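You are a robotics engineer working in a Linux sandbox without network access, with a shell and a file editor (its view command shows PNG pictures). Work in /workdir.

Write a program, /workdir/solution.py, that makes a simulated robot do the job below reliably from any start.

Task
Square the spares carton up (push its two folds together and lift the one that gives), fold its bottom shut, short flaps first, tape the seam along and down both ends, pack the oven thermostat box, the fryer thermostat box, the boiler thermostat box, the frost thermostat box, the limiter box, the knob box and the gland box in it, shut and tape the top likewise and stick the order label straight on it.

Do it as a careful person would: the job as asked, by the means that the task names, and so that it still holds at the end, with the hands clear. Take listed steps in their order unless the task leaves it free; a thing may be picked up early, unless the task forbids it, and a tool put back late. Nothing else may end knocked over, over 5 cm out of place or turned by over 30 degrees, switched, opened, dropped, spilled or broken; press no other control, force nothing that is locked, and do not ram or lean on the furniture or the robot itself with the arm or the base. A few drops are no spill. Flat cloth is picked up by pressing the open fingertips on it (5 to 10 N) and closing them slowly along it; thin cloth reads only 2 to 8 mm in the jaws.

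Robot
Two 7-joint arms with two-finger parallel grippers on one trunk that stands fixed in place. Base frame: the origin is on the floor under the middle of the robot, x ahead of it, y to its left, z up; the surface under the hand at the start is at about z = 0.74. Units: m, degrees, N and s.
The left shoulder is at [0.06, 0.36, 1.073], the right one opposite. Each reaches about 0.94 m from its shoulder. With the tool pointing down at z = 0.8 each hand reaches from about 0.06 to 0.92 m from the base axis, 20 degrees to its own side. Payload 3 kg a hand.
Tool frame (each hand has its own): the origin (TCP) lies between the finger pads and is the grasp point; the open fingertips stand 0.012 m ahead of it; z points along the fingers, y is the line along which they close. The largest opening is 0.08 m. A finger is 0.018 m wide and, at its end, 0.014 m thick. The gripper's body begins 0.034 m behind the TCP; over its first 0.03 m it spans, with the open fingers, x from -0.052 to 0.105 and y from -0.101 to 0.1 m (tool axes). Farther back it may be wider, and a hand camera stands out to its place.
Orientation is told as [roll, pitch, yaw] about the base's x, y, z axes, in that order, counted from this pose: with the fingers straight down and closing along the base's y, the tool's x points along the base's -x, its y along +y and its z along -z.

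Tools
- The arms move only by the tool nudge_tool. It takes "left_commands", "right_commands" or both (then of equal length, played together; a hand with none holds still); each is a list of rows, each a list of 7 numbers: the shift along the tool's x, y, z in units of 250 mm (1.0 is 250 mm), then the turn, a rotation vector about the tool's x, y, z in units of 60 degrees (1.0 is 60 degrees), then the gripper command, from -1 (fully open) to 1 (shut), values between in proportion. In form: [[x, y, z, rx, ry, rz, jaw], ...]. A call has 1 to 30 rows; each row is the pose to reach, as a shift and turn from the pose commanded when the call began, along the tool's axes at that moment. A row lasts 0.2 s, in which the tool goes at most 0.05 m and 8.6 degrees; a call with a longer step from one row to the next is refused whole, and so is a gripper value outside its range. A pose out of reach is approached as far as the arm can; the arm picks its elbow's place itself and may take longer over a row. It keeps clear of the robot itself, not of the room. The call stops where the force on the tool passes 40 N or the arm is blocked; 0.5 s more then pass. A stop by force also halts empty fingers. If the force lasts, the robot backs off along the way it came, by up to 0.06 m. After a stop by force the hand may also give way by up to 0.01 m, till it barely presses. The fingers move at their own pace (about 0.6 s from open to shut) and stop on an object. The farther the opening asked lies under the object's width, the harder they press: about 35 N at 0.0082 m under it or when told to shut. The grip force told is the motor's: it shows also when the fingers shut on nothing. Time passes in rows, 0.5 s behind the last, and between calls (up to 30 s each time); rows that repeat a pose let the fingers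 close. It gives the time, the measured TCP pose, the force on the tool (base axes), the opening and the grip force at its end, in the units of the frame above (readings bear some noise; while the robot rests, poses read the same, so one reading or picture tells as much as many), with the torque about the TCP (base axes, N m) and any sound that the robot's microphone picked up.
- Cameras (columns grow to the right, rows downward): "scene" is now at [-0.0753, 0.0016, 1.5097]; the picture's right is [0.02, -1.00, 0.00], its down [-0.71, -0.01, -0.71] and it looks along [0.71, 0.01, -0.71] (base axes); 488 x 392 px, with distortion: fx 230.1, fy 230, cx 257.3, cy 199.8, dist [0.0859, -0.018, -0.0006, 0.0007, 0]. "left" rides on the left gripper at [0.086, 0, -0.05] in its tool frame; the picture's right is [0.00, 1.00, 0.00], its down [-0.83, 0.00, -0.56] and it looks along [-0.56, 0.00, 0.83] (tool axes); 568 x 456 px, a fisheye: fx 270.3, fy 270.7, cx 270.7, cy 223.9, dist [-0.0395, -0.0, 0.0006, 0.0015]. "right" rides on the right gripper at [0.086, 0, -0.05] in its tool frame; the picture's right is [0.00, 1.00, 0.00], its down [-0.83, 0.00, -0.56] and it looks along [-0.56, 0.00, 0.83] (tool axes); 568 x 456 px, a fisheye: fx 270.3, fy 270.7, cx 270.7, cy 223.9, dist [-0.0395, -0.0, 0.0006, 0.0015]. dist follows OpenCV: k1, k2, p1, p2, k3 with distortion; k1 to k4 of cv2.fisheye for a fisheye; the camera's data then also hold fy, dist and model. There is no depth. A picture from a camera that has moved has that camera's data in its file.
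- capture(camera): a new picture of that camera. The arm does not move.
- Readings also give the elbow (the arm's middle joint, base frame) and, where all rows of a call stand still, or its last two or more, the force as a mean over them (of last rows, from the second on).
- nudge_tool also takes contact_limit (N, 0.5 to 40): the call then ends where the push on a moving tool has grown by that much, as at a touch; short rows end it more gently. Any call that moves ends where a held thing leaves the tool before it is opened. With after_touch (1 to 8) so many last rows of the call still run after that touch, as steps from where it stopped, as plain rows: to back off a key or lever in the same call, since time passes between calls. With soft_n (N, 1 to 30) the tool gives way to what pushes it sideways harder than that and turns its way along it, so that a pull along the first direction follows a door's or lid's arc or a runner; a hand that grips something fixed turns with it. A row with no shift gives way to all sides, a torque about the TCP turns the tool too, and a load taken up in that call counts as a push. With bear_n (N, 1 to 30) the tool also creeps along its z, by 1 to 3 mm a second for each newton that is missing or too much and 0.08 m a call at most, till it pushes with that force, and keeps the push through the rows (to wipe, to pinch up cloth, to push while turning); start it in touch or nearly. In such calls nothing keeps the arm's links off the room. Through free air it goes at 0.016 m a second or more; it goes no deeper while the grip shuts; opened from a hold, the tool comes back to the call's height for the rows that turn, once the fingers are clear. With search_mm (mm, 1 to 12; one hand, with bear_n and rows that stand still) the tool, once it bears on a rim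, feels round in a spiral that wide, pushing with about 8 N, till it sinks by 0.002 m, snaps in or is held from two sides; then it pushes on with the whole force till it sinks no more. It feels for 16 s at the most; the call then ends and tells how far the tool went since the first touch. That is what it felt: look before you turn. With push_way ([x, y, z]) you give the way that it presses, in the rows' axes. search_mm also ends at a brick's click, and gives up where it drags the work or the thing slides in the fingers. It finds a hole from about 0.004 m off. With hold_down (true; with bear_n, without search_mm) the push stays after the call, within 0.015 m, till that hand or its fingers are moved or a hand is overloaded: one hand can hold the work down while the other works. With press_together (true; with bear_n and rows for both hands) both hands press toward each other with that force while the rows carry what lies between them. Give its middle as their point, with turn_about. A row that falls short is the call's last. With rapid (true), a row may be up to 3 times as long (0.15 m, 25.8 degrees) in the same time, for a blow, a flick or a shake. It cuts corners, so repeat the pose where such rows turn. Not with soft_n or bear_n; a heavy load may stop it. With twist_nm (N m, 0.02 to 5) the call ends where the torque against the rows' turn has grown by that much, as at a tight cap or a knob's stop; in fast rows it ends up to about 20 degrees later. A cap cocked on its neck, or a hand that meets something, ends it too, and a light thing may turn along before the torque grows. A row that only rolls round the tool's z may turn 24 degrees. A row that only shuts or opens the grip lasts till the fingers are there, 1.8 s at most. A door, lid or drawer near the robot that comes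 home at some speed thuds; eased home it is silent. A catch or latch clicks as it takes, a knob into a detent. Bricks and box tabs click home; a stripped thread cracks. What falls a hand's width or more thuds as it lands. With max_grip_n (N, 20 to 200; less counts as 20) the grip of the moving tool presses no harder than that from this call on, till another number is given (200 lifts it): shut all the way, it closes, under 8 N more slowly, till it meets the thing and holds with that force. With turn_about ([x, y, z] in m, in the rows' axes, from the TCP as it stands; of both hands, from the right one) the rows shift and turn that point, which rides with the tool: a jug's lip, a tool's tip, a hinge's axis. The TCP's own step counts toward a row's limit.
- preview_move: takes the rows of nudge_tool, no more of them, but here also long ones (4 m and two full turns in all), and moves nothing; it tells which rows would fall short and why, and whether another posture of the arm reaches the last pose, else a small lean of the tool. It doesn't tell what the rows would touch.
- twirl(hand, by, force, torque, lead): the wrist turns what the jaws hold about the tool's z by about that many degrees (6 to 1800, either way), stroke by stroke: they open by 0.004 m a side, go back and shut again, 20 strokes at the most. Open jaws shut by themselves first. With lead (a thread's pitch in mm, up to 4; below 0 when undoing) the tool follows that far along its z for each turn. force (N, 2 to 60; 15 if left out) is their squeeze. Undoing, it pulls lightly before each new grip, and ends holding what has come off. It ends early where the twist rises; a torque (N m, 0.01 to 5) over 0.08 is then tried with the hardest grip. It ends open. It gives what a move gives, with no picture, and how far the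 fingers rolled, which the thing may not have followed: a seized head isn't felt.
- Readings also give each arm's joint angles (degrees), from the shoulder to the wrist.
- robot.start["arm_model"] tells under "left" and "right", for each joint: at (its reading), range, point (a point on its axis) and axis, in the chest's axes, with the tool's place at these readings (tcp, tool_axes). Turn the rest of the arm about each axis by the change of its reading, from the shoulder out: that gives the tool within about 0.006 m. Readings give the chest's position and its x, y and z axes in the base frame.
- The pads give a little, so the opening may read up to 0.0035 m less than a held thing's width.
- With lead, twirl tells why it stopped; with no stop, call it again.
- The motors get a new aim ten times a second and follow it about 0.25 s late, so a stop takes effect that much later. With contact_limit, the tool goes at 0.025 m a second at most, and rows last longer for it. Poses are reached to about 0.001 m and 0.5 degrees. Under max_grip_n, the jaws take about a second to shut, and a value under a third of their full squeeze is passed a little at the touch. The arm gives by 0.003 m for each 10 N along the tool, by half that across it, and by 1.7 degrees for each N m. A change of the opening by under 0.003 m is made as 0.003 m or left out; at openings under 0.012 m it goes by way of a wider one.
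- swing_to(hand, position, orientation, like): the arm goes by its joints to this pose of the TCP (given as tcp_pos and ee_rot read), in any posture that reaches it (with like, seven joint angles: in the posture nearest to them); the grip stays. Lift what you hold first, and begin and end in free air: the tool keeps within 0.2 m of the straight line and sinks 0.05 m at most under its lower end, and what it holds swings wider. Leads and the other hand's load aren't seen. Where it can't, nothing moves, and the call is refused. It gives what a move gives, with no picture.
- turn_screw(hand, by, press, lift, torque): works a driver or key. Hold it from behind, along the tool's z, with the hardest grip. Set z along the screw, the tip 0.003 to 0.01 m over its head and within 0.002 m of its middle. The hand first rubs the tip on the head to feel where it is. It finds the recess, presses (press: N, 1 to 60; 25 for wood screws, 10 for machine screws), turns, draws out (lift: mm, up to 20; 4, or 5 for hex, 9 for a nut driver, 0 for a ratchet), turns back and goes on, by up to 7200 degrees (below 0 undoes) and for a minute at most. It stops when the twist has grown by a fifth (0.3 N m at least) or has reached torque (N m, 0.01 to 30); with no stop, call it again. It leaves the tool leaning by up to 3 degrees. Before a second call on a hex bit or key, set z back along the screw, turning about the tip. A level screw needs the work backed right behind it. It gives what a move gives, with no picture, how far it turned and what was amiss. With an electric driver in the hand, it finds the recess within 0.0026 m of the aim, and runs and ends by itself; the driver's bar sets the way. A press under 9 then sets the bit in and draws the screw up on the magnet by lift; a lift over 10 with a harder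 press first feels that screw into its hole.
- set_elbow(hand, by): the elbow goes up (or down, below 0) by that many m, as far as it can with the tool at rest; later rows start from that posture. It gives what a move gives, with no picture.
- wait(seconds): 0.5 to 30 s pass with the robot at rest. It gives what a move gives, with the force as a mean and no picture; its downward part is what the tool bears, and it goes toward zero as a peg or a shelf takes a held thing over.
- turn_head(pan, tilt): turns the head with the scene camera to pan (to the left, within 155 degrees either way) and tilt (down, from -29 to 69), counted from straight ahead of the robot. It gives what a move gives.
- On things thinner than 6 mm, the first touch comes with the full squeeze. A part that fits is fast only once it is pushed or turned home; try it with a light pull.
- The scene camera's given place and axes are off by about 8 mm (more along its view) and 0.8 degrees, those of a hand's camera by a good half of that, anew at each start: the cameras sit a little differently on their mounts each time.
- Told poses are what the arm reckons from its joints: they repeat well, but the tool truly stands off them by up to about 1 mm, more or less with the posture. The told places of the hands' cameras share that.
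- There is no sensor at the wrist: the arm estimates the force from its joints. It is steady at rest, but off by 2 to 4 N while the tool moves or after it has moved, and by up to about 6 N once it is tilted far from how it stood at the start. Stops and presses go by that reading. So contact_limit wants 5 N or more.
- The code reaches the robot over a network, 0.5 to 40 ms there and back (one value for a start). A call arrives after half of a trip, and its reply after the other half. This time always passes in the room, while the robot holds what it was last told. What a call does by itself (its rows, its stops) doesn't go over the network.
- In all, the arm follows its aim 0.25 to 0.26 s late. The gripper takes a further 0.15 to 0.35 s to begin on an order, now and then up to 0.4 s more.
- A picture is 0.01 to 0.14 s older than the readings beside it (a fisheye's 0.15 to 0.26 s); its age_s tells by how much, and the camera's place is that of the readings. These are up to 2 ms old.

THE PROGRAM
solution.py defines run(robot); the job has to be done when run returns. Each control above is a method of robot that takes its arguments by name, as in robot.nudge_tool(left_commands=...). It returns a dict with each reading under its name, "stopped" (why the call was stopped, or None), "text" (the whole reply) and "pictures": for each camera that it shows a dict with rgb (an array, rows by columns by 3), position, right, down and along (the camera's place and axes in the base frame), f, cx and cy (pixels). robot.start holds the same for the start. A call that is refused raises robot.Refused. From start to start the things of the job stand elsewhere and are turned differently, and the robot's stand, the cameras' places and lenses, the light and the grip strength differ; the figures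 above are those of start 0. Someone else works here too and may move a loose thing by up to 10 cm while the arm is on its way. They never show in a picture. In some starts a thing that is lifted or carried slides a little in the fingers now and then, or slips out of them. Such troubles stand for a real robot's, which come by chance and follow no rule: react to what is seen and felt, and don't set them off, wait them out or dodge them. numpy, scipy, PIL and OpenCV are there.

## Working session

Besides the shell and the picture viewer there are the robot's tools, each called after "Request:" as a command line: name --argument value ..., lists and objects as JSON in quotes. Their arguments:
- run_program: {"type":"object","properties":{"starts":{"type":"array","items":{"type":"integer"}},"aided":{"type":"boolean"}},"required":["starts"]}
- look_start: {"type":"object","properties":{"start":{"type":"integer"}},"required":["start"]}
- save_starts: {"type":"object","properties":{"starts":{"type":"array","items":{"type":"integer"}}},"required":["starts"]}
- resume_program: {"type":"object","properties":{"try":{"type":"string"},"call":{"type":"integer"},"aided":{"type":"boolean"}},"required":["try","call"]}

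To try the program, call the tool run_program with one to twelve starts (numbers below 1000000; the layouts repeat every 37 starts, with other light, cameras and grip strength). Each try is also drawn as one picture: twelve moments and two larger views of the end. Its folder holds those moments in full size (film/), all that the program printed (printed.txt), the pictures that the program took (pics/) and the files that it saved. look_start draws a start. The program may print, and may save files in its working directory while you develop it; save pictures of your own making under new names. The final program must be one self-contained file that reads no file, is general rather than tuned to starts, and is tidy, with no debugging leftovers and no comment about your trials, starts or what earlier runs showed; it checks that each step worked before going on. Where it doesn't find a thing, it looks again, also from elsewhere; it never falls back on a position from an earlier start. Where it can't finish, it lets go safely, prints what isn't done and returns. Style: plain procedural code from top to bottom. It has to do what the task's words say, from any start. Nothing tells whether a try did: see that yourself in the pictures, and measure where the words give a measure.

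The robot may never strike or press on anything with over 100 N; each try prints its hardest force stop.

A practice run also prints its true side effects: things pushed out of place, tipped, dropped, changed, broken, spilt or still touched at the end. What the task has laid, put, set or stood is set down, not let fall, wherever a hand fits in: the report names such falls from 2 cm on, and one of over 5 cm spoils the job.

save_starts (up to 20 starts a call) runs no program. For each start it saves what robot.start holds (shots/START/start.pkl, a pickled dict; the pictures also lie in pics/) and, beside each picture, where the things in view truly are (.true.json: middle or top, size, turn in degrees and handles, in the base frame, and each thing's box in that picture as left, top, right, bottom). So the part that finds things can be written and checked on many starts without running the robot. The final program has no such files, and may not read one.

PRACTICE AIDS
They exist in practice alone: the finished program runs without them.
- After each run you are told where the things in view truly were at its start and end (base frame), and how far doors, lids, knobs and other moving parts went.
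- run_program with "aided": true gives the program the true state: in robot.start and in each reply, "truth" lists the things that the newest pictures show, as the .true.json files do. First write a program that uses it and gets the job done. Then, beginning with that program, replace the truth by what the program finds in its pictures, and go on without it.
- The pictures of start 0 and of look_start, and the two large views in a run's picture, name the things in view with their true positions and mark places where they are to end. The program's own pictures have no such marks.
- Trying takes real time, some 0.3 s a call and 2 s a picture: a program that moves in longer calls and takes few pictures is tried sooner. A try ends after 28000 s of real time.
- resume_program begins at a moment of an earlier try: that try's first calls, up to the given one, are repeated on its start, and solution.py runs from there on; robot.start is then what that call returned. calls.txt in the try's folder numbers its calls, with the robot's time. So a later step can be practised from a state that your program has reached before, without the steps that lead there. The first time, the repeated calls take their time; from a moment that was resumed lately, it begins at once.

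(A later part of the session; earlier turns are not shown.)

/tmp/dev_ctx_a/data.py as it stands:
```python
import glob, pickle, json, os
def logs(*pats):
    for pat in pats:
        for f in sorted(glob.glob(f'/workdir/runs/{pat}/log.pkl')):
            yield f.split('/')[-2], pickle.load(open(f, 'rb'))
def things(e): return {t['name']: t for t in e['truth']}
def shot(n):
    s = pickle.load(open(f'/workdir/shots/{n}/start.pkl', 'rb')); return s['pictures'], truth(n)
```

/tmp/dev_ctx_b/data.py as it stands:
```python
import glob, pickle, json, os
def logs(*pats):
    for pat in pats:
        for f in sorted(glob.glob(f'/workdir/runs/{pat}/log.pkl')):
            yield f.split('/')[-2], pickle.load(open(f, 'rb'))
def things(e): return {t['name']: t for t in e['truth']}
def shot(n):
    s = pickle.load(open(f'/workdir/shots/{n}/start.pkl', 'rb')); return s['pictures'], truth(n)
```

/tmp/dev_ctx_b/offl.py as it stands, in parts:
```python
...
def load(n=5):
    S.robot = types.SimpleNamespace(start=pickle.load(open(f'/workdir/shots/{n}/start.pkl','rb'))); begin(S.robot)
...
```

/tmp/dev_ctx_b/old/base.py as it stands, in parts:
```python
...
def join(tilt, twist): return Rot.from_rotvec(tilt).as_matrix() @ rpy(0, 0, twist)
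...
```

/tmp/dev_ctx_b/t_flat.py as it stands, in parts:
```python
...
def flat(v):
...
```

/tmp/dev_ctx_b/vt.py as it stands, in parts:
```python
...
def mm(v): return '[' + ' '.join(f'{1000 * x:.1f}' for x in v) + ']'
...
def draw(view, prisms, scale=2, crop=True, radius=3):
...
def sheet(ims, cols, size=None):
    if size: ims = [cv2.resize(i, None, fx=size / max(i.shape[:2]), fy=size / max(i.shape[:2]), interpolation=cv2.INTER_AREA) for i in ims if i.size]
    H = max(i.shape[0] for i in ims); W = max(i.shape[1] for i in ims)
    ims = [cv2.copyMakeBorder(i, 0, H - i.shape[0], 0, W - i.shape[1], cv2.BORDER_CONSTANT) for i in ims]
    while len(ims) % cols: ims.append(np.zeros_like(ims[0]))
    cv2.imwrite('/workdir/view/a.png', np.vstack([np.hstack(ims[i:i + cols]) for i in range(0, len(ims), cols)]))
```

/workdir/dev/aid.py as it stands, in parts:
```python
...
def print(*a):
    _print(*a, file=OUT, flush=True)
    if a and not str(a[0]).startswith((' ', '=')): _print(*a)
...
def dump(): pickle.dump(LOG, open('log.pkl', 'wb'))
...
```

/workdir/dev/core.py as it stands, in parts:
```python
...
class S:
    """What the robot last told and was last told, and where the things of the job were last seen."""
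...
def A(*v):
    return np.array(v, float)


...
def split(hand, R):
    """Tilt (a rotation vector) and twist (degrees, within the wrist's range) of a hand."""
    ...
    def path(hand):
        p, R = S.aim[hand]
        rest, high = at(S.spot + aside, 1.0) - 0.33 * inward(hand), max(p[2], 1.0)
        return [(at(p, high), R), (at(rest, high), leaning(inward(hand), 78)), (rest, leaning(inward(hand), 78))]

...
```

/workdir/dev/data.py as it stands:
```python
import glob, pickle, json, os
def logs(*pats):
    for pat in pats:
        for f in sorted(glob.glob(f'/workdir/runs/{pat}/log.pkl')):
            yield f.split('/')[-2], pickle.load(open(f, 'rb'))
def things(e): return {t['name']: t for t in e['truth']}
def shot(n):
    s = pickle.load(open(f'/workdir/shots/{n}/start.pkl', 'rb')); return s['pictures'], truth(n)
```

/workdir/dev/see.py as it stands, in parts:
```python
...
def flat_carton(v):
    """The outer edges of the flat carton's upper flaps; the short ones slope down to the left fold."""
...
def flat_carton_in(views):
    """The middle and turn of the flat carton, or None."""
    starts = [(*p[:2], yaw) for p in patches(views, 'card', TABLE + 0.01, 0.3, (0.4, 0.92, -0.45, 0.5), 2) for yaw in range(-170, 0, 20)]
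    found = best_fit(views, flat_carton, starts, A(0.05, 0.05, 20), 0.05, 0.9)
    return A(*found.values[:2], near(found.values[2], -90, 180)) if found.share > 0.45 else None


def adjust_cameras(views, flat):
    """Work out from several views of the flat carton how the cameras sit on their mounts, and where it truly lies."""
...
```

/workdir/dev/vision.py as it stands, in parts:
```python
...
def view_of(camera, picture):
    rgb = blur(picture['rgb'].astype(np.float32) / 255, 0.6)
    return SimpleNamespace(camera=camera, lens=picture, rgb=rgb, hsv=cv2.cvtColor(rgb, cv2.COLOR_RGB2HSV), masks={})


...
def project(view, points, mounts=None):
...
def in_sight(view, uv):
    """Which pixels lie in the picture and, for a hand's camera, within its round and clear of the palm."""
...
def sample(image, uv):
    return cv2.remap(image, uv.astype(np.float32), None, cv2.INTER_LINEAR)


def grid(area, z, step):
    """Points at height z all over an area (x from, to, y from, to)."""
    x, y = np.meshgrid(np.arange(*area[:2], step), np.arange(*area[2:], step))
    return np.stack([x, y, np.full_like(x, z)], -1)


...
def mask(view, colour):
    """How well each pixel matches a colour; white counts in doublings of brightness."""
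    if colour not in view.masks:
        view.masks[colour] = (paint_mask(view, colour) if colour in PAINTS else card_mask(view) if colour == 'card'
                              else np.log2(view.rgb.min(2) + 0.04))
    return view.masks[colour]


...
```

Request:
run_program --starts '[231,205,212,218,226,240,247,253,264,275]'

```text
start 231: the program ran to its end; ended at 1077 s after 536 calls; force stops 0; side effects: none; picture: runs/114_start231/film.png
truly, at the start (base frame, m): spares carton middle [0.685, 0.17, 0.742], turned -90.0 degrees; oven thermostat box middle [0.585, 0.365, 0.76], turned -88.0 degrees; spares carton inside top [0.64, 0.17, 0.828], turned -90.0 degrees; fryer thermostat box middle [0.874, 0.353, 0.76], turned 77.0 degrees; boiler thermostat box middle [0.817, 0.541, 0.76], turned -103.0 degrees; frost thermostat box middle [0.67, 0.356, 0.76], turned 0.0 degrees; limiter box middle [0.746, 0.362, 0.758], turned -169.0 degrees; knob box middle [0.66, 0.555, 0.761], turned -121.0 degrees; gland box middle [0.878, 0.272, 0.755], turned 179.0 degrees; order label middle [0.725, -0.385, 0.815], turned -90.0 degrees; spares carton back bottom flap middle [0.591, 0.0, 0.752], turned to 0.0 degrees (shut 90.0, open 0.0); spares carton back wall middle [0.685, 0.0, 0.752], turned to 178.0 degrees (shut 90.0, open 0.0); spares carton front bottom flap middle [0.591, 0.17, 0.742], turned to 0.0 degrees (shut 90.0, open 0.0); spares carton left bottom flap middle [0.595, 0.205, 0.749], turned to 0.0 degrees (shut 90.0, open 0.0); red tape gun middle [0.704, -0.225, 0.769], turned 0.0 degrees; spares carton back top flap middle [0.779, 0.0, 0.752], turned to 0.0 degrees (shut 90.0, open 0.0)
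truly, at the end (base frame, m): spares carton middle [0.636, 0.157, 0.792], turned 0.0 degrees; order label middle [0.635, 0.026, 0.845], turned -90.0 degrees
truly, parts that move: spares carton back bottom flap turns from 90 (shut) to 0 (open) degrees: 0 at the start, 0 to 90.3 on the way, 90 at the end; spares carton back wall turns from 90 (shut) to 0 (open) degrees: 178 at the start, 45 to 178 on the way, 90.1 at the end; spares carton front bottom flap turns from 90 (shut) to 0 (open) degrees: 0 at the start, 0 to 90.3 on the way, 90.1 at the end; spares carton left bottom flap turns from 90 (shut) to 0 (open) degrees: 0 at the start, 0 to 99.5 on the way, 89.9 at the end; spares carton back top flap turns from 90 (shut) to 0 (open) degrees: 0 at the start, -24.3 to 90.3 on the way, 90.2 at the end; spares carton left wall turns from 90 (shut) to 0 (open) degrees: 2 at the start, 2 to 135 on the way, 89.9 at the end; spares carton left top flap turns from 90 (shut) to 0 (open) degrees: 0 at the start, 0 to 99.6 on the way, 89.9 at the end; spares carton front top flap turns from 90 (shut) to 0 (open) degrees: 0 at the start, -24.9 to 90.3 on the way, 90.2 at the end
The label lies 0.8 degrees off the seam.
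The carton is packed, taped and labelled.

start 205: the program ran to its end; ended at 1091 s after 556 calls; force stops 0; side effects: none; picture: runs/114_start205/film.png
truly, at the start (base frame, m): spares carton middle [0.635, 0.02, 0.742], turned -90.0 degrees; oven thermostat box middle [0.509, 0.202, 0.76], turned 80.0 degrees; spares carton inside top [0.59, 0.02, 0.828], turned -90.0 degrees; fryer thermostat box middle [0.637, 0.203, 0.76], turned 145.0 degrees; boiler thermostat box middle [0.689, 0.318, 0.76], turned 10.0 degrees; frost thermostat box middle [0.524, 0.366, 0.76], turned -38.0 degrees; limiter box middle [0.83, 0.135, 0.758], turned 101.0 degrees; knob box middle [0.689, 0.405, 0.761], turned -117.0 degrees; gland box middle [0.828, 0.357, 0.755], turned -92.0 degrees; order label middle [0.675, -0.535, 0.815], turned -90.0 degrees; spares carton back wall middle [0.635, -0.15, 0.752], turned to 178.0 degrees (shut 90.0, open 0.0); spares carton back top flap middle [0.729, -0.15, 0.752], turned to 0.0 degrees (shut 90.0, open 0.0); spares carton back bottom flap middle [0.541, -0.15, 0.752], turned to 0.0 degrees (shut 90.0, open 0.0); red tape gun middle [0.654, -0.375, 0.769], turned 0.0 degrees; spares carton front top flap middle [0.729, 0.02, 0.742], turned to 0.0 degrees (shut 90.0, open 0.0); spares carton left wall middle [0.635, 0.055, 0.749], turned to 2.0 degrees (shut 90.0, open 0.0)
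truly, at the end (base frame, m): spares carton middle [0.634, 0.077, 0.792], turned 0.0 degrees; order label middle [0.635, -0.053, 0.845], turned -89.0 degrees; label feeder middle [0.701, -0.535, 0.777], turned -90.0 degrees; red tape gun middle [0.656, -0.364, 0.769], turned -1.0 degrees
truly, parts that move: spares carton back wall turns from 90 (shut) to 0 (open) degrees: 178 at the start, 45 to 178 on the way, 90.1 at the end; spares carton back top flap turns from 90 (shut) to 0 (open) degrees: 0 at the start, -24.3 to 90.3 on the way, 90.2 at the end; spares carton back bottom flap turns from 90 (shut) to 0 (open) degrees: 0 at the start, 0 to 90.3 on the way, 90 at the end; spares carton front top flap turns from 90 (shut) to 0 (open) degrees: 0 at the start, -23.5 to 90.3 on the way, 90.2 at the end; spares carton left wall turns from 90 (shut) to 0 (open) degrees: 2 at the start, 2 to 135 on the way, 89.9 at the end; spares carton left bottom flap turns from 90 (shut) to 0 (open) degrees: 0 at the start, 0 to 99.4 on the way, 89.9 at the end; spares carton front bottom flap turns from 90 (shut) to 0 (open) degrees: 0 at the start, 0 to 90.3 on the way, 90.1 at the end; spares carton left top flap turns from 90 (shut) to 0 (open) degrees: 0 at the start, 0 to 99.6 on the way, 89.9 at the end
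The fryer thermostat box: stopped in row 4 (left hand): the held thing left the tool; the commanded pose is now the measured one
The boiler thermostat box: stopped in row 4 (left hand): the held thing left the tool; the commanded pose is now the measured one
The label lies 0.9 degrees off the seam.
The carton is packed, taped and labelled.

start 212: the program ran to its end; ended at 963 s after 490 calls; force stops 0; side effects: none; picture: runs/114_start212/film.png
truly, at the start (base frame, m): spares carton middle [0.652, 0.045, 0.742], turned -88.0 degrees; oven thermostat box middle [0.528, 0.219, 0.76], turned -133.0 degrees; spares carton inside top [0.607, 0.043, 0.828], turned -88.0 degrees; fryer thermostat box middle [0.617, 0.406, 0.76], turned 111.0 degrees; boiler thermostat box middle [0.763, 0.25, 0.76], turned -146.0 degrees; frost thermostat box middle [0.516, 0.363, 0.76], turned 178.0 degrees; limiter box middle [0.633, 0.246, 0.758], turned 60.0 degrees; knob box middle [0.85, 0.401, 0.761], turned 31.0 degrees; gland box middle [0.723, 0.354, 0.755], turned -3.0 degrees; order label middle [0.754, -0.518, 0.815], turned -89.0 degrees; spares carton back bottom flap middle [0.566, -0.129, 0.752], turned to 0.0 degrees (shut 90.0, open 0.0); spares carton front bottom flap middle [0.558, 0.041, 0.742], turned to 0.0 degrees (shut 90.0, open 0.0); spares carton left bottom flap middle [0.561, 0.076, 0.749], turned to 0.0 degrees (shut 90.0, open 0.0); spares carton back wall middle [0.659, -0.125, 0.752], turned to 178.0 degrees (shut 90.0, open 0.0); spares carton left wall middle [0.65, 0.08, 0.749], turned to 2.0 degrees (shut 90.0, open 0.0); spares carton back top flap middle [0.753, -0.121, 0.752], turned to 0.0 degrees (shut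 90.0, open 0.0)
truly, at the end (base frame, m): spares carton middle [0.636, 0.078, 0.792], turned 0.0 degrees; order label middle [0.637, -0.054, 0.845], turned -90.0 degrees
truly, parts that move: spares carton back bottom flap turns from 90 (shut) to 0 (open) degrees: 0 at the start, 0 to 90.3 on the way, 90 at the end; spares carton front bottom flap turns from 90 (shut) to 0 (open) degrees: 0 at the start, 0 to 90.3 on the way, 90 at the end; spares carton left bottom flap turns from 90 (shut) to 0 (open) degrees: 0 at the start, 0 to 99 on the way, 89.9 at the end; spares carton back wall turns from 90 (shut) to 0 (open) degrees: 178 at the start, 45 to 178 on the way, 90.1 at the end; spares carton left wall turns from 90 (shut) to 0 (open) degrees: 2 at the start, 2 to 135 on the way, 89.9 at the end; spares carton back top flap turns from 90 (shut) to 0 (open) degrees: 0 at the start, -25 to 90.3 on the way, 90.2 at the end; spares carton left top flap turns from 90 (shut) to 0 (open) degrees: 0 at the start, 0 to 99.2 on the way, 89.9 at the end; spares carton front top flap turns from 90 (shut) to 0 (open) degrees: 0 at the start, -24.7 to 90.3 on the way, 90.2 at the end
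The label lies 0.2 degrees off the seam.
The carton is packed, taped and labelled.

start 218: the program ran to its end; ended at 1053 s after 527 calls; force stops 0; side effects: none; picture: runs/114_start218/film.png
truly, at the start (base frame, m): spares carton middle [0.569, 0.088, 0.742], turned -89.0 degrees; oven thermostat box middle [0.521, 0.363, 0.76], turned -75.0 degrees; spares carton inside top [0.524, 0.087, 0.828], turned -89.0 degrees; fryer thermostat box middle [0.882, 0.452, 0.76], turned 143.0 degrees; boiler thermostat box middle [0.811, 0.293, 0.76], turned 160.0 degrees; frost thermostat box middle [0.699, 0.479, 0.76], turned 98.0 degrees; limiter box middle [0.649, 0.561, 0.758], turned 55.0 degrees; knob box middle [0.709, 0.3, 0.761], turned -1.0 degrees; gland box middle [0.784, 0.107, 0.755], turned -94.0 degrees; order label middle [0.615, -0.428, 0.815], turned -88.0 degrees; spares carton back wall middle [0.571, -0.082, 0.752], turned to 178.0 degrees (shut 90.0, open 0.0); spares carton back top flap middle [0.665, -0.081, 0.752], turned to 0.0 degrees (shut 90.0, open 0.0); spares carton back bottom flap middle [0.477, -0.084, 0.752], turned to 0.0 degrees (shut 90.0, open 0.0); red tape gun middle [0.705, -0.253, 0.769], turned 0.0 degrees; spares carton left bottom flap middle [0.478, 0.122, 0.749], turned to 0.0 degrees (shut 90.0, open 0.0); spares carton front top flap middle [0.662, 0.089, 0.742], turned to 0.0 degrees (shut 90.0, open 0.0)
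truly, at the end (base frame, m): spares carton middle [0.636, 0.125, 0.792], turned 0.0 degrees; order label middle [0.636, -0.004, 0.845], turned -89.0 degrees; label feeder middle [0.641, -0.427, 0.777], turned -88.0 degrees
truly, parts that move: spares carton back wall turns from 90 (shut) to 0 (open) degrees: 178 at the start, 45 to 178 on the way, 90.1 at the end; spares carton back top flap turns from 90 (shut) to 0 (open) degrees: 0 at the start, -24.8 to 90.3 on the way, 90.2 at the end; spares carton back bottom flap turns from 90 (shut) to 0 (open) degrees: 0 at the start, 0 to 90.3 on the way, 90 at the end; spares carton left bottom flap turns from 90 (shut) to 0 (open) degrees: 0 at the start, 0 to 99.5 on the way, 89.9 at the end; spares carton front top flap turns from 90 (shut) to 0 (open) degrees: 0 at the start, -24.4 to 90.3 on the way, 90.2 at the end; spares carton front bottom flap turns from 90 (shut) to 0 (open) degrees: 0 at the start, 0 to 90.3 on the way, 90.1 at the end; spares carton left wall turns from 90 (shut) to 0 (open) degrees: 2 at the start, 2 to 135 on the way, 89.9 at the end; spares carton left top flap turns from 90 (shut) to 0 (open) degrees: 0 at the start, 0 to 99.6 on the way, 89.9 at the end
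The limiter box: the limiter box is not in the jaws
The label lies 1.3 degrees off the seam.
The carton is packed, taped and labelled.

start 226: the program ran to its end; ended at 1033 s after 513 calls; force stops 0; side effects: none; picture: runs/114_start226/film.png
truly, at the start (base frame, m): spares carton middle [0.556, 0.152, 0.742], turned -86.0 degrees; oven thermostat box middle [0.8, 0.384, 0.76], turned 141.0 degrees; spares carton inside top [0.511, 0.149, 0.828], turned -86.0 degrees; fryer thermostat box middle [0.776, 0.13, 0.76], turned 116.0 degrees; boiler thermostat box middle [0.755, 0.531, 0.76], turned -60.0 degrees; frost thermostat box middle [0.582, 0.372, 0.76], turned 85.0 degrees; limiter box middle [0.548, 0.503, 0.758], turned 172.0 degrees; knob box middle [0.911, 0.407, 0.761], turned 136.0 degrees; gland box middle [0.702, 0.361, 0.755], turned -86.0 degrees; order label middle [0.75, -0.428, 0.815], turned -127.0 degrees; spares carton back wall middle [0.567, -0.017, 0.752], turned to 178.0 degrees (shut 90.0, open 0.0); spares carton back bottom flap middle [0.474, -0.024, 0.752], turned to 0.0 degrees (shut 90.0, open 0.0); spares carton back top flap middle [0.661, -0.011, 0.752], turned to 0.0 degrees (shut 90.0, open 0.0); spares carton left bottom flap middle [0.464, 0.181, 0.749], turned to 0.0 degrees (shut 90.0, open 0.0); spares carton front bottom flap middle [0.462, 0.146, 0.742], turned to 0.0 degrees (shut 90.0, open 0.0); spares carton front top flap middle [0.649, 0.159, 0.742], turned to 0.0 degrees (shut 90.0, open 0.0)
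truly, at the end (base frame, m): spares carton middle [0.635, 0.116, 0.792], turned 0.0 degrees; order label middle [0.636, -0.013, 0.845], turned -89.0 degrees
truly, parts that move: spares carton back wall turns from 90 (shut) to 0 (open) degrees: 178 at the start, 45 to 178 on the way, 90.1 at the end; spares carton back bottom flap turns from 90 (shut) to 0 (open) degrees: 0 at the start, 0 to 90.3 on the way, 90 at the end; spares carton back top flap turns from 90 (shut) to 0 (open) degrees: 0 at the start, -24.3 to 90.3 on the way, 90.2 at the end; spares carton left bottom flap turns from 90 (shut) to 0 (open) degrees: 0 at the start, 0 to 99.1 on the way, 89.8 at the end; spares carton front bottom flap turns from 90 (shut) to 0 (open) degrees: 0 at the start, 0 to 90.3 on the way, 90 at the end; spares carton front top flap turns from 90 (shut) to 0 (open) degrees: 0 at the start, -24.5 to 90.3 on the way, 90.2 at the end; spares carton left wall turns from 90 (shut) to 0 (open) degrees: 2 at the start, 2 to 135 on the way, 89.9 at the end; spares carton left top flap turns from 90 (shut) to 0 (open) degrees: 0 at the start, 0 to 99.7 on the way, 89.9 at the end
The label lies 1.2 degrees off the seam.
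The carton is packed, taped and labelled.

start 240: the program ran to its end; ended at 1006 s after 502 calls; force stops 0; side effects: none; picture: runs/114_start240/film.png
truly, at the start (base frame, m): spares carton middle [0.578, 0.085, 0.742], turned -76.0 degrees; oven thermostat box middle [0.526, 0.29, 0.76], turned -80.0 degrees; spares carton inside top [0.534, 0.074, 0.828], turned -76.0 degrees; fryer thermostat box middle [0.643, 0.392, 0.76], turned 155.0 degrees; boiler thermostat box middle [0.85, 0.248, 0.76], turned -99.0 degrees; frost thermostat box middle [0.53, 0.413, 0.76], turned 43.0 degrees; limiter box middle [0.728, 0.272, 0.758], turned 157.0 degrees; knob box middle [0.75, 0.451, 0.761], turned 8.0 degrees; gland box middle [0.918, 0.384, 0.755], turned 2.0 degrees; order label middle [0.709, -0.506, 0.815], turned -112.0 degrees; spares carton back wall middle [0.617, -0.08, 0.752], turned to 178.0 degrees (shut 90.0, open 0.0); spares carton back bottom flap middle [0.526, -0.102, 0.752], turned to 0.0 degrees (shut 90.0, open 0.0); spares carton back top flap middle [0.709, -0.058, 0.752], turned to 0.0 degrees (shut 90.0, open 0.0); red tape gun middle [0.658, -0.29, 0.769], turned 2.0 degrees; spares carton left bottom flap middle [0.482, 0.098, 0.749], turned to 0.0 degrees (shut 90.0, open 0.0); spares carton front bottom flap middle [0.486, 0.063, 0.742], turned to 0.0 degrees (shut 90.0, open 0.0)
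truly, at the end (base frame, m): spares carton middle [0.634, 0.088, 0.792], turned 0.0 degrees; order label middle [0.635, -0.042, 0.845], turned -89.0 degrees
truly, parts that move: spares carton back wall turns from 90 (shut) to 0 (open) degrees: 178 at the start, 45 to 178 on the way, 90.2 at the end; spares carton back bottom flap turns from 90 (shut) to 0 (open) degrees: 0 at the start, 0 to 90.3 on the way, 90 at the end; spares carton back top flap turns from 90 (shut) to 0 (open) degrees: 0 at the start, -24.9 to 90.3 on the way, 90.2 at the end; spares carton left bottom flap turns from 90 (shut) to 0 (open) degrees: 0 at the start, 0 to 99.2 on the way, 89.9 at the end; spares carton front bottom flap turns from 90 (shut) to 0 (open) degrees: 0 at the start, 0 to 90.3 on the way, 90.1 at the end; spares carton left wall turns from 90 (shut) to 0 (open) degrees: 2 at the start, 2 to 135 on the way, 89.8 at the end; spares carton left top flap turns from 90 (shut) to 0 (open) degrees: 0 at the start, 0 to 99.6 on the way, 89.9 at the end; spares carton front top flap turns from 90 (shut) to 0 (open) degrees: 0 at the start, -25 to 90.3 on the way, 90.2 at the end
The label lies 0.4 degrees off the seam.
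The carton is packed, taped and labelled.

start 247: the program ran to its end; ended at 1012 s after 508 calls; force stops 0; side effects: none; picture: runs/114_start247/film.png
truly, at the start (base frame, m): spares carton middle [0.559, 0.06, 0.742], turned -83.0 degrees; oven thermostat box middle [0.616, 0.392, 0.76], turned 169.0 degrees; spares carton inside top [0.515, 0.054, 0.828], turned -83.0 degrees; fryer thermostat box middle [0.618, 0.241, 0.76], turned -72.0 degrees; boiler thermostat box middle [0.891, 0.353, 0.76], turned -146.0 degrees; frost thermostat box middle [0.503, 0.38, 0.76], turned 121.0 degrees; limiter box middle [0.783, 0.269, 0.758], turned 125.0 degrees; knob box middle [0.876, 0.243, 0.761], turned 84.0 degrees; gland box middle [0.775, 0.365, 0.755], turned 16.0 degrees; order label middle [0.753, -0.543, 0.815], turned -66.0 degrees; spares carton back bottom flap middle [0.488, -0.121, 0.752], turned to 0.0 degrees (shut 90.0, open 0.0); spares carton front bottom flap middle [0.466, 0.048, 0.742], turned to 0.0 degrees (shut 90.0, open 0.0); spares carton left bottom flap middle [0.465, 0.083, 0.749], turned to 0.0 degrees (shut 90.0, open 0.0); spares carton back wall middle [0.581, -0.108, 0.752], turned to 178.0 degrees (shut 90.0, open 0.0); spares carton left wall middle [0.555, 0.095, 0.749], turned to 2.0 degrees (shut 90.0, open 0.0); spares carton back top flap middle [0.674, -0.096, 0.752], turned to 0.0 degrees (shut 90.0, open 0.0)
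truly, at the end (base frame, m): spares carton middle [0.632, 0.073, 0.792], turned 1.0 degrees; order label middle [0.638, -0.063, 0.845], turned -88.0 degrees
truly, parts that move: spares carton back bottom flap turns from 90 (shut) to 0 (open) degrees: 0 at the start, 0 to 90.3 on the way, 90 at the end; spares carton front bottom flap turns from 90 (shut) to 0 (open) degrees: 0 at the start, 0 to 90.3 on the way, 90.1 at the end; spares carton left bottom flap turns from 90 (shut) to 0 (open) degrees: 0 at the start, 0 to 99.3 on the way, 89.8 at the end; spares carton back wall turns from 90 (shut) to 0 (open) degrees: 178 at the start, 45 to 178 on the way, 90.1 at the end; spares carton left wall turns from 90 (shut) to 0 (open) degrees: 2 at the start, 2 to 135 on the way, 89.9 at the end; spares carton back top flap turns from 90 (shut) to 0 (open) degrees: 0 at the start, -24.8 to 90.3 on the way, 90.2 at the end; spares carton left top flap turns from 90 (shut) to 0 (open) degrees: 0 at the start, 0 to 99.5 on the way, 89.9 at the end; spares carton front top flap turns from 90 (shut) to 0 (open) degrees: 0 at the start, -24.9 to 90.3 on the way, 90.2 at the end
The label lies 0.1 degrees off the seam.
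The carton is packed, taped and labelled.

start 253: the program ran to its end; ended at 1011 s after 522 calls; force stops 0; side effects: none; picture: runs/114_start253/film.png
truly, at the start (base frame, m): spares carton middle [0.635, 0.07, 0.742], turned -90.0 degrees; oven thermostat box middle [0.51, 0.226, 0.76], turned -99.0 degrees; spares carton inside top [0.59, 0.07, 0.828], turned -90.0 degrees; fryer thermostat box middle [0.85, 0.345, 0.76], turned -108.0 degrees; boiler thermostat box middle [0.626, 0.266, 0.76], turned -88.0 degrees; frost thermostat box middle [0.569, 0.444, 0.76], turned 175.0 degrees; limiter box middle [0.722, 0.272, 0.758], turned -82.0 degrees; knob box middle [0.729, 0.391, 0.761], turned -168.0 degrees; gland box middle [0.845, 0.244, 0.755], turned 176.0 degrees; order label middle [0.675, -0.485, 0.815], turned -90.0 degrees; spares carton back bottom flap middle [0.541, -0.1, 0.752], turned to 0.0 degrees (shut 90.0, open 0.0); spares carton back wall middle [0.635, -0.1, 0.752], turned to 178.0 degrees (shut 90.0, open 0.0); spares carton front bottom flap middle [0.541, 0.07, 0.742], turned to 0.0 degrees (shut 90.0, open 0.0); spares carton left bottom flap middle [0.545, 0.105, 0.749], turned to 0.0 degrees (shut 90.0, open 0.0); spares carton left wall middle [0.635, 0.105, 0.749], turned to 2.0 degrees (shut 90.0, open 0.0); spares carton back top flap middle [0.729, -0.1, 0.752], turned to 0.0 degrees (shut 90.0, open 0.0)
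truly, at the end (base frame, m): spares carton middle [0.635, 0.077, 0.792], turned 0.0 degrees; order label middle [0.635, -0.055, 0.845], turned -88.0 degrees; label feeder middle [0.701, -0.485, 0.777], turned -90.0 degrees
truly, parts that move: spares carton back bottom flap turns from 90 (shut) to 0 (open) degrees: 0 at the start, 0 to 90.3 on the way, 90 at the end; spares carton back wall turns from 90 (shut) to 0 (open) degrees: 178 at the start, 45 to 178 on the way, 90.2 at the end; spares carton front bottom flap turns from 90 (shut) to 0 (open) degrees: 0 at the start, 0 to 90.3 on the way, 90.1 at the end; spares carton left bottom flap turns from 90 (shut) to 0 (open) degrees: 0 at the start, 0 to 99.6 on the way, 89.9 at the end; spares carton left wall turns from 90 (shut) to 0 (open) degrees: 2 at the start, 2 to 135 on the way, 89.8 at the end; spares carton back top flap turns from 90 (shut) to 0 (open) degrees: 0 at the start, -24.7 to 90.3 on the way, 90.2 at the end; spares carton left top flap turns from 90 (shut) to 0 (open) degrees: 0 at the start, 0 to 99.6 on the way, 89.9 at the end; spares carton front top flap turns from 90 (shut) to 0 (open) degrees: 0 at the start, -24.7 to 90.3 on the way, 90.2 at the end
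The fryer thermostat box: stopped in row 3 (left hand): the held thing left the tool; the commanded pose is now the measured one
The limiter box: stopped in row 4 (left hand): the held thing left the tool; the commanded pose is now the measured one
The label lies 1.8 degrees off the seam.
The carton is packed, taped and labelled.

start 264: the program ran to its end; ended at 168 s after 107 calls; force stops 0; side effects: none; picture: runs/114_start264/film.png
truly, at the start (base frame, m): spares carton middle [0.635, 0.07, 0.742], turned -90.0 degrees; oven thermostat box middle [0.53, 0.245, 0.76], turned -113.0 degrees; spares carton inside top [0.59, 0.07, 0.828], turned -90.0 degrees; fryer thermostat box middle [0.645, 0.265, 0.76], turned -93.0 degrees; boiler thermostat box middle [0.841, 0.105, 0.76], turned 126.0 degrees; frost thermostat box middle [0.593, 0.42, 0.76], turned 90.0 degrees; limiter box middle [0.909, 0.337, 0.758], turned 97.0 degrees; knob box middle [0.897, 0.27, 0.761], turned -177.0 degrees; gland box middle [0.822, 0.192, 0.755], turned 82.0 degrees; order label middle [0.675, -0.485, 0.815], turned -90.0 degrees; spares carton back bottom flap middle [0.541, -0.1, 0.752], turned to 0.0 degrees (shut 90.0, open 0.0); spares carton back wall middle [0.635, -0.1, 0.752], turned to 178.0 degrees (shut 90.0, open 0.0); spares carton back top flap middle [0.729, -0.1, 0.752], turned to 0.0 degrees (shut 90.0, open 0.0); red tape gun middle [0.654, -0.325, 0.769], turned 0.0 degrees; spares carton left bottom flap middle [0.545, 0.105, 0.749], turned to 0.0 degrees (shut 90.0, open 0.0); spares carton left wall middle [0.635, 0.105, 0.749], turned to 2.0 degrees (shut 90.0, open 0.0)
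truly, at the end (base frame, m): oven thermostat box middle [0.53, 0.245, 0.76], turned -113.0 degrees; spares carton inside top [0.59, 0.07, 0.828], turned -90.0 degrees; fryer thermostat box middle [0.645, 0.265, 0.76], turned -93.0 degrees; boiler thermostat box middle [0.841, 0.105, 0.76], turned 126.0 degrees; frost thermostat box middle [0.593, 0.42, 0.76], turned 90.0 degrees; limiter box middle [0.909, 0.337, 0.758], turned 97.0 degrees; knob box middle [0.897, 0.27, 0.761], turned -177.0 degrees; gland box middle [0.822, 0.192, 0.755], turned 82.0 degrees; order label middle [0.675, -0.485, 0.815], turned -90.0 degrees
truly, parts that move: spares carton back bottom flap turns from 90 (shut) to 0 (open) degrees: 0 at the start, 0 to 0 on the way, 0 at the end; spares carton back wall turns from 90 (shut) to 0 (open) degrees: 178 at the start, 178 to 178 on the way, 178 at the end; spares carton back top flap turns from 90 (shut) to 0 (open) degrees: 0 at the start, 0 to 0 on the way, 0 at the end; spares carton left bottom flap turns from 90 (shut) to 0 (open) degrees: 0 at the start, 0 to 0 on the way, 0 at the end; spares carton left wall turns from 90 (shut) to 0 (open) degrees: 2 at the start, 2 to 2 on the way, 2 at the end; spares carton front bottom flap turns from 90 (shut) to 0 (open) degrees: 0 at the start, 0 to 0 on the way, 0 at the end; spares carton left top flap turns from 90 (shut) to 0 (open) degrees: 0 at the start, 0 to 0 on the way, 0 at the end; spares carton front top flap turns from 90 (shut) to 0 (open) degrees: 0 at the start, 0 to 0 on the way, 0 at the end
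look_over: the views of the flat carton do not agree
look_over: the views of the flat carton do not agree
look_over: the views of the flat carton do not agree
Not done: find the things; square the carton up; fold the bottom shut; tape the bottom; turn the carton over; pack the boxes; fold the top shut; tape the top; stick the label on.

start 275: the program ran to its end; ended at 1165 s after 598 calls; force stops 0; side effects: none; picture: runs/114_start275/film.png
truly, at the start (base frame, m): oven thermostat box middle [0.497, 0.242, 0.76], turned -125.0 degrees; spares carton inside top [0.611, 0.115, 0.828], turned -107.0 degrees; fryer thermostat box middle [0.85, -0.021, 0.76], turned -145.0 degrees; boiler thermostat box middle [0.717, 0.344, 0.76], turned 61.0 degrees; frost thermostat box middle [0.603, 0.315, 0.76], turned -83.0 degrees; limiter box middle [0.526, 0.4, 0.758], turned -35.0 degrees; knob box middle [0.842, 0.37, 0.761], turned -64.0 degrees; gland box middle [0.685, 0.45, 0.755], turned -72.0 degrees; order label middle [0.695, -0.521, 0.815], turned -101.0 degrees; spares carton left bottom flap middle [0.579, 0.162, 0.749], turned to 0.0 degrees (shut 90.0, open 0.0); spares carton back top flap middle [0.692, -0.089, 0.752], turned to 0.0 degrees (shut 90.0, open 0.0); spares carton front bottom flap middle [0.565, 0.129, 0.742], turned to 0.0 degrees (shut 90.0, open 0.0); spares carton back wall middle [0.603, -0.061, 0.752], turned to 178.0 degrees (shut 90.0, open 0.0); red tape gun middle [0.703, -0.292, 0.769], turned -4.0 degrees; spares carton left wall middle [0.665, 0.135, 0.749], turned to 2.0 degrees (shut 90.0, open 0.0); spares carton back bottom flap middle [0.513, -0.033, 0.752], turned to 0.0 degrees (shut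 90.0, open 0.0)
truly, at the end (base frame, m): spares carton middle [0.635, 0.091, 0.792], turned 0.0 degrees; order label middle [0.636, -0.041, 0.845], turned -90.0 degrees; label feeder middle [0.721, -0.527, 0.777], turned -101.0 degrees
truly, parts that move: spares carton left bottom flap turns from 90 (shut) to 0 (open) degrees: 0 at the start, 0 to 99.2 on the way, 89.9 at the end; spares carton back top flap turns from 90 (shut) to 0 (open) degrees: 0 at the start, -24.1 to 90.3 on the way, 90.2 at the end; spares carton front bottom flap turns from 90 (shut) to 0 (open) degrees: 0 at the start, 0 to 90.3 on the way, 90 at the end; spares carton back wall turns from 90 (shut) to 0 (open) degrees: 178 at the start, 45 to 178 on the way, 90.2 at the end; spares carton left wall turns from 90 (shut) to 0 (open) degrees: 2 at the start, 2 to 135 on the way, 89.8 at the end; spares carton back bottom flap turns from 90 (shut) to 0 (open) degrees: 0 at the start, 0 to 90.3 on the way, 90 at the end; spares carton right bottom flap turns from 90 (shut) to 0 (open) degrees: -0 at the start, -0 to 99.6 on the way, 89.8 at the end; spares carton front top flap turns from 90 (shut) to 0 (open) degrees: 0 at the start, -24.6 to 90.3 on the way, 90.2 at the end
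The fryer thermostat box: stopped in row 4 (left hand): the force on the tool changed by as much as was asked; the commanded pose now lies on the row's line, as far along as the tool got
The frost thermostat box: stopped in row 4 (left hand): the held thing left the tool; the commanded pose is now the measured one
The limiter box: stopped in row 4 (left hand): the held thing left the tool; the commanded pose is now the measured one
The knob box: stopped in row 8 (left hand): the held thing left the tool; the commanded pose is now the measured one
The knob box: stopped in row 4 (left hand): the held thing left the tool; the commanded pose is now the measured one
The knob box: stopped in row 17 (left hand): the held thing left the tool; the commanded pose is now the measured one
The label lies 0.1 degrees off the seam.
The carton is packed, taped and labelled.
```

```bash
cd /workdir/dev; cp /workdir/solution.py /workdir/dev/sol_114.py; ls /workdir/runs/114_start264/pics | head -30; cat /workdir/runs/114_start264/pics/$(ls /workdir/runs/114_start264/pics | grep json | sed -n 5p); head -12 /workdir/runs/114_start264/calls.txt | cut -c1-150
```

```text
000_left.json
000_left.png
000_right.json
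000_right.png
000_scene.json
000_scene.png
002_scene.json
002_scene.png
003_scene.json
003_scene.png
006_left.json
006_left.png
010_left.json
010_left.png
015_left.json
015_left.png
020_left.json
020_left.png
025_right.json
025_right.png
029_right.json
029_right.png
033_right.json
033_right.png
038_right.json
038_right.png
046_scene.json
046_scene.png
047_scene.json
047_scene.png
{"position": [-0.0752, -0.0012, 1.5098], "right": [-0.0145, -0.9999, 0.0], "down": [-0.7059, 0.0102, -0.7082], "along": [0.7082, -0.0103, -0.706], "f": 218.8, "cx": 257.3, "cy": 199.8, "fy": 218.7, "dist": [0.0859, -0.018, -0.0006, 0.0007, 0], "model": "radial", "age_s": 0.039}1 4.1 s nudge_tool
2 4.1 s capture
3 4.2 s capture
4 7.8 s nudge_tool
5 8.5 s nudge_tool
6 8.5 s capture
7 12.2 s nudge_tool
8 12.9 s nudge_tool
9 12.9 s capture
10 16.6 s nudge_tool
11 18.5 s swing_to
12 19.2 s nudge_tool
```

```bash
cd /workdir/dev; cat >> vt.py <<'E'
def PICS(run):
    import json
    out = []
    for f in sorted(glob.glob(f'/workdir/runs/{run}/pics/*.png')):
        if not __import__('os').path.exists(f[:-3] + 'json'): continue
        d = json.load(open(f[:-3] + 'json')); d = {k: (np.array(v) if isinstance(v, list) and k != 'dist' else v) for k, v in d.items()}
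        d['rgb'] = cv2.imread(f)[..., ::-1].copy(); n, cam = f.split('/')[-1][:-4].split('_')[:2]
        out.append((int(n), view_of(cam, d)))
    return out
E
cat > t_z.py <<'E'
exec(open('/workdir/dev/vt.py').read())
P=dict((n,v) for n,v in PICS('114_start264') if n)
S.mounts={}; flat=flat_carton_in([P[2]]); print(flat)
vs=[P[n] for n in (3,6,10,15,20,25,29,33,38)]
_f=fit; got=[]
def fit(*a,**k): r=_f(*a,**k); got.append(r); return r
try: adjust_cameras(vs,flat)
except Trouble as e: print(e)
f=got[0]; print(f.share,f.values[:3],mm(f.values[3:])); S.mounts=dict(zip(('left','right','scene'),f.values[3:].reshape(3,6)))
ims=[]
for v in vs:
    print(v.camera,_f([v],flat_carton,f.values[:3],A(1e-5,1e-5,1e-3),0.004).share)
for v in vs[:1]+vs[1:7:2]+vs[6:8]:
    ims+=[draw(v,flat_carton(f.values[:3]),1,False),cv2.cvtColor((mask(v,'card')*255).astype(np.uint8),cv2.COLOR_GRAY2BGR)]
sheet(ims,4,420)
E
python3 t_z.py
```

```text
[  0.641   0.    -90.524]
the views of the flat carton do not agree
0.5452488687782805 [  0.636  -0.015 -90.082] [0.0 -3.0 -5.4 2.2 -1.0 1.6 -0.3 0.1 4.4 -1.7 9.4 -8.1 3.6 0.4 -8.0 -2.0 10.1 -3.7]
scene 1.0
left 0.028037383177570093
left 0.017094017094017096
left 0.0
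left 0.0
right 1.0
right 1.0
right 1.0
right 1.0
```

View /workdir/view/a.png

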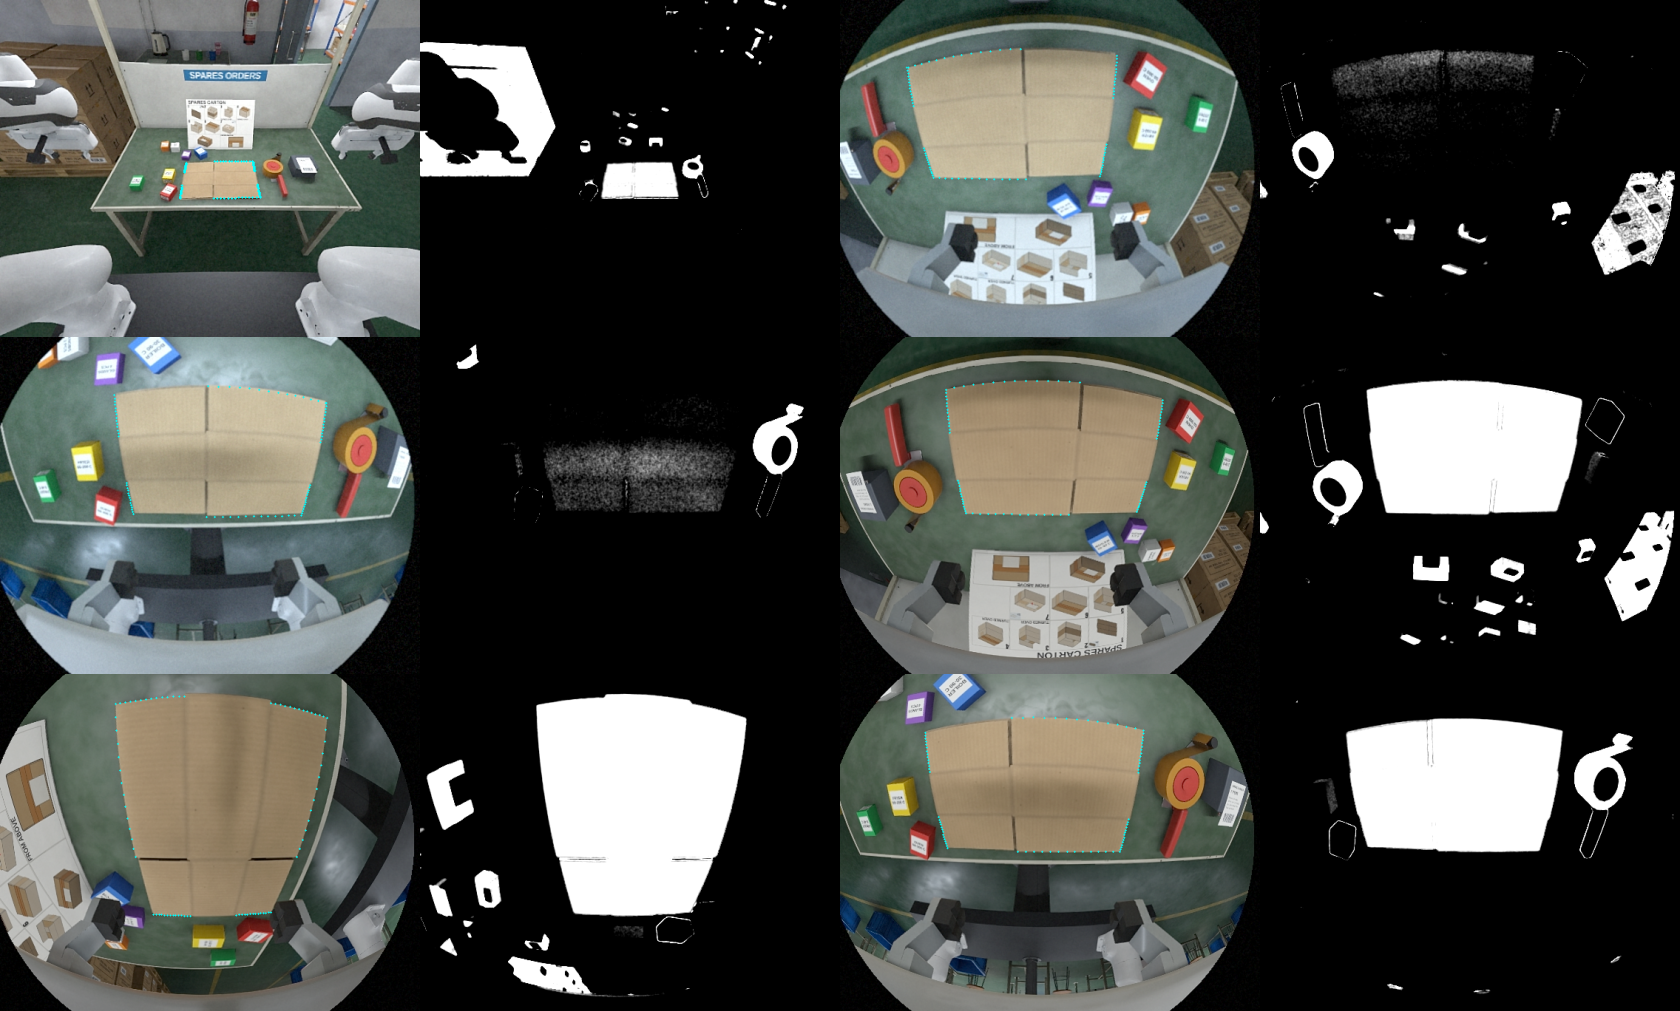

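```bash
cd /workdir/dev; cat > t_wb.py <<'E'
exec(open('/workdir/dev/vt.py').read())
import os
rows=[]; seen=set()
for d in sorted(glob.glob('/workdir/runs/*_start*'),reverse=True):
    name=d.split('/')[-1]; st=name.split('start')[1]
    if int(name[:3])<95 or st in seen or not os.path.exists(d+'/pics'): continue
    fs=sorted(glob.glob(d+'/pics/0[0-4]*.png'))
    if len(fs)<12: continue
    import json
    P=[]
    for f in fs[3:14]:
        j=json.load(open(f[:-3]+'json')); j={k:(np.array(v) if isinstance(v,list) and k!='dist' else v) for k,v in j.items()}; j['rgb']=cv2.imread(f)[...,::-1].copy()
        P.append(view_of(f.split('_')[-1][:-4],j))
    if P[0].camera!='scene' or P[2].camera!='left': continue
    S.mounts={}; flat=flat_carton_in([P[0]])
    if flat is None: print('no flat',name); continue
    seen.add(st)
    for v in P[1:10]:
        uv=project(v,grid((flat[0]-.08,flat[0]+.08,flat[1]-.14,flat[1]+.14),0.752,0.01)); ok=in_sight(v,uv)
        card=np.median(sample(v.rgb,uv)[ok],0)
        if v.camera=='scene':
            px=v.rgb.reshape(-1,3); g=px.min(1); lo,hi=np.percentile(g,[90,98]); palm=np.median(px[(g>=lo)&(g<=hi)],0)
        else: palm=np.median(v.rgb[400:440,220:320].reshape(-1,3),0)
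        rows.append((st,v.camera,card,palm))
pickle.dump(rows,open('wb.pkl','wb')); print(len(seen),'starts')
def hs(c): h=cv2.cvtColor(np.float32(c)[None],cv2.COLOR_RGB2HSV)[0]; return ' '.join(f'{n} '+'/'.join(f'{x:.2f}' if n!='h' else f'{x:.0f}' for x in np.percentile(h[:,i],[0,2,10,50,90,98,100])) for i,n in enumerate('hsv'))
for cam in ('scene','left','right'):
    c=np.array([r[2] for r in rows if r[1]==cam]); p=np.array([r[3] for r in rows if r[1]==cam])
    print(cam,'raw ',hs(c)); print(cam,'wb  ',hs(c/p*p.mean(1,keepdims=True))); print(cam,'palm',hs(p))
E
python3 t_wb.py
```

```text
50 starts
scene raw  h 29/30/30/33/36/37/37 s 0.39/0.40/0.44/0.52/0.57/0.62/0.62 v 0.41/0.43/0.47/0.66/0.85/0.92/0.96
scene wb   h 32/32/32/34/36/37/39 s 0.36/0.37/0.41/0.47/0.49/0.54/0.57 v 0.40/0.41/0.45/0.62/0.79/0.87/0.88
scene palm h 7/25/28/36/61/124/204 s 0.01/0.02/0.02/0.12/0.17/0.22/0.27 v 0.55/0.55/0.62/0.72/0.80/0.84/0.92
left raw  h 29/30/30/32/35/41/46 s 0.27/0.40/0.47/0.53/0.57/0.61/0.61 v 0.35/0.38/0.45/0.61/0.78/0.94/1.00
left wb   h 2/16/27/33/36/60/204 s 0.02/0.10/0.31/0.43/0.50/0.53/0.58 v 0.30/0.34/0.41/0.56/0.74/0.88/0.96
left palm h 15/27/30/38/75/195/326 s 0.02/0.05/0.08/0.17/0.32/0.48/0.60 v 0.11/0.15/0.25/0.55/0.72/0.86/0.97
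right raw  h 28/28/30/32/35/37/43 s 0.40/0.42/0.46/0.53/0.58/0.60/0.61 v 0.22/0.29/0.45/0.59/0.81/1.00/1.00
right wb   h 1/7/13/33/37/57/360 s 0.15/0.21/0.35/0.42/0.50/0.55/0.57 v 0.21/0.27/0.43/0.55/0.73/0.93/0.99
right palm h 17/24/29/39/81/105/149 s 0.01/0.03/0.08/0.18/0.32/0.42/0.53 v 0.08/0.12/0.20/0.51/0.73/0.95/1.00
```

```bash
cd /workdir/dev; python3 - <<'E'
import pickle,numpy as np
rows=pickle.load(open('wb.pkl','rb')); D={}
for st,cam,c,p in rows: D.setdefault((st,cam),[]).append(c)
T={k:np.median(v,0) for k,v in D.items()}
r=np.array([c/c[1] for c in T.values()]); print(np.percentile(r[:,0],[0,2,10,25,50,75,90,98,100]).round(2),np.percentile(r[:,2],[0,2,10,25,50,75,90,98,100]).round(2))
for k,c in sorted(T.items(),key=lambda x:x[1][0]/x[1][2])[:6]+sorted(T.items(),key=lambda x:x[1][0]/x[1][2])[-4:]: print(k,(c/c[1]).round(2),c.max().round(2))
E
cat t_b3.py; cat offl.py | head -20
```

```text
[1.1  1.2  1.24 1.27 1.31 1.36 1.39 1.44 1.48] [0.54 0.55 0.59 0.61 0.63 0.65 0.67 0.71 0.79]
('264', 'left') [1.1  1.   0.79] 0.64
('264', 'scene') [1.21 1.   0.74] 0.75
('27', 'scene') [1.18 1.   0.71] 0.89
('264', 'right') [1.22 1.   0.71] 0.52
('231', 'left') [1.13 1.   0.65] 0.72
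('27', 'right') [1.25 1.   0.71] 0.94
('9', 'right') [1.4  1.   0.55] 0.52
('9', 'left') [1.39 1.   0.54] 0.48
('73', 'scene') [1.45 1.   0.55] 0.96
('9', 'scene') [1.42 1.   0.54] 0.47
exec(open('vt.py').read()); import sys
from multiprocessing import Pool
gain = float(sys.argv[1]); cv2.setNumThreads(1)
def one(f):
    run, L = f.split('/')[-2], pickle.load(open(f, 'rb')); out = []; R = []; n_fb = 0
    for i, e in enumerate(L):
        if e['tag'] not in ('pick', 'find_boxes') or 'state' not in e: continue
        e['pic']['rgb'] = np.clip(e['pic']['rgb'] * gain, 0, 255).astype(np.uint8)
        v = V(e); T = things(e); p, Rr = e['pose'][e['cam']]
        on = lambda n: n + ' box' in T and T[n + ' box']['centre'][2] < 0.764
        if e['tag'] == 'find_boxes':
            if L[i - 1]['tag'] == 'find_boxes' or n_fb > 1: continue
            n_fb += 1; names, area = [n for n in BOXES if on(n)], (0.44, 0.97, -0.14, 0.64)
        else:
            q = p + 0.09 * Rr[:, 2]; names = [n for n in BOXES if on(n) and np.linalg.norm(A(*T[n + ' box']['centre'])[:2] - q[:2]) < 0.04]; area = around(q, 0.13)
        for n in names:
            t0 = time.process_time(); sh, b = box_in([v], n, area); t = T[n + ' box']; d = np.linalg.norm(b.centre[:2] - t['centre'][:2]) if b else 1
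            R.append((e['tag'] == 'pick', sh, d, time.process_time() - t0, list(BOXES).index(n)))
            if sh < 0.7 or d > 0.008: out.append(f"{e['tag'][0]}{i}:{n[:3]} {sh:.2f}/{1000 * d:.0f}")
    return run[4:], out, R
fs = [f for pat in sys.argv[2:] for f in sorted(glob.glob(f'/workdir/runs/{pat}/log.pkl'))]; RR = []
with Pool(2) as P:
    for run, out, R in P.imap(one, fs):
        RR += R
        if out: print(run, *out, flush=True)
RR = np.array(RR)
for k in (0, 1):
    r = RR[RR[:, 0] == k]; print('fp'[k], len(r), 'share', np.percentile(r[:, 1], [2, 10, 50]), 'err', 1000 * np.percentile(r[:, 2], [50, 90, 98]), 'time', r[:, 3].mean().round(2))
import pickle, types
exec(open('/workdir/dev/core.py').read())
def load(n=5):
    S.robot = types.SimpleNamespace(start=pickle.load(open(f'/workdir/shots/{n}/start.pkl','rb'))); begin(S.robot)
load()
np.set_printoptions(precision=3, suppress=True, linewidth=160)
import json, glob
def truth(n):
    T = {}
    for f in sorted(glob.glob(f'/workdir/shots/{n}/pics/*.true.json')):
        t = json.load(open(f)); t = t.get('things', t) if isinstance(t, dict) else t
        T.update({x['name']: x for x in t})
    return T
def flat_of(T):
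    c = T['spares carton inside']; u = way(c['yaw'])
    return at(A(*c['top']) + 0.045 * np.cross(Z, u) + 0.085 * u, 0), c['yaw']
```

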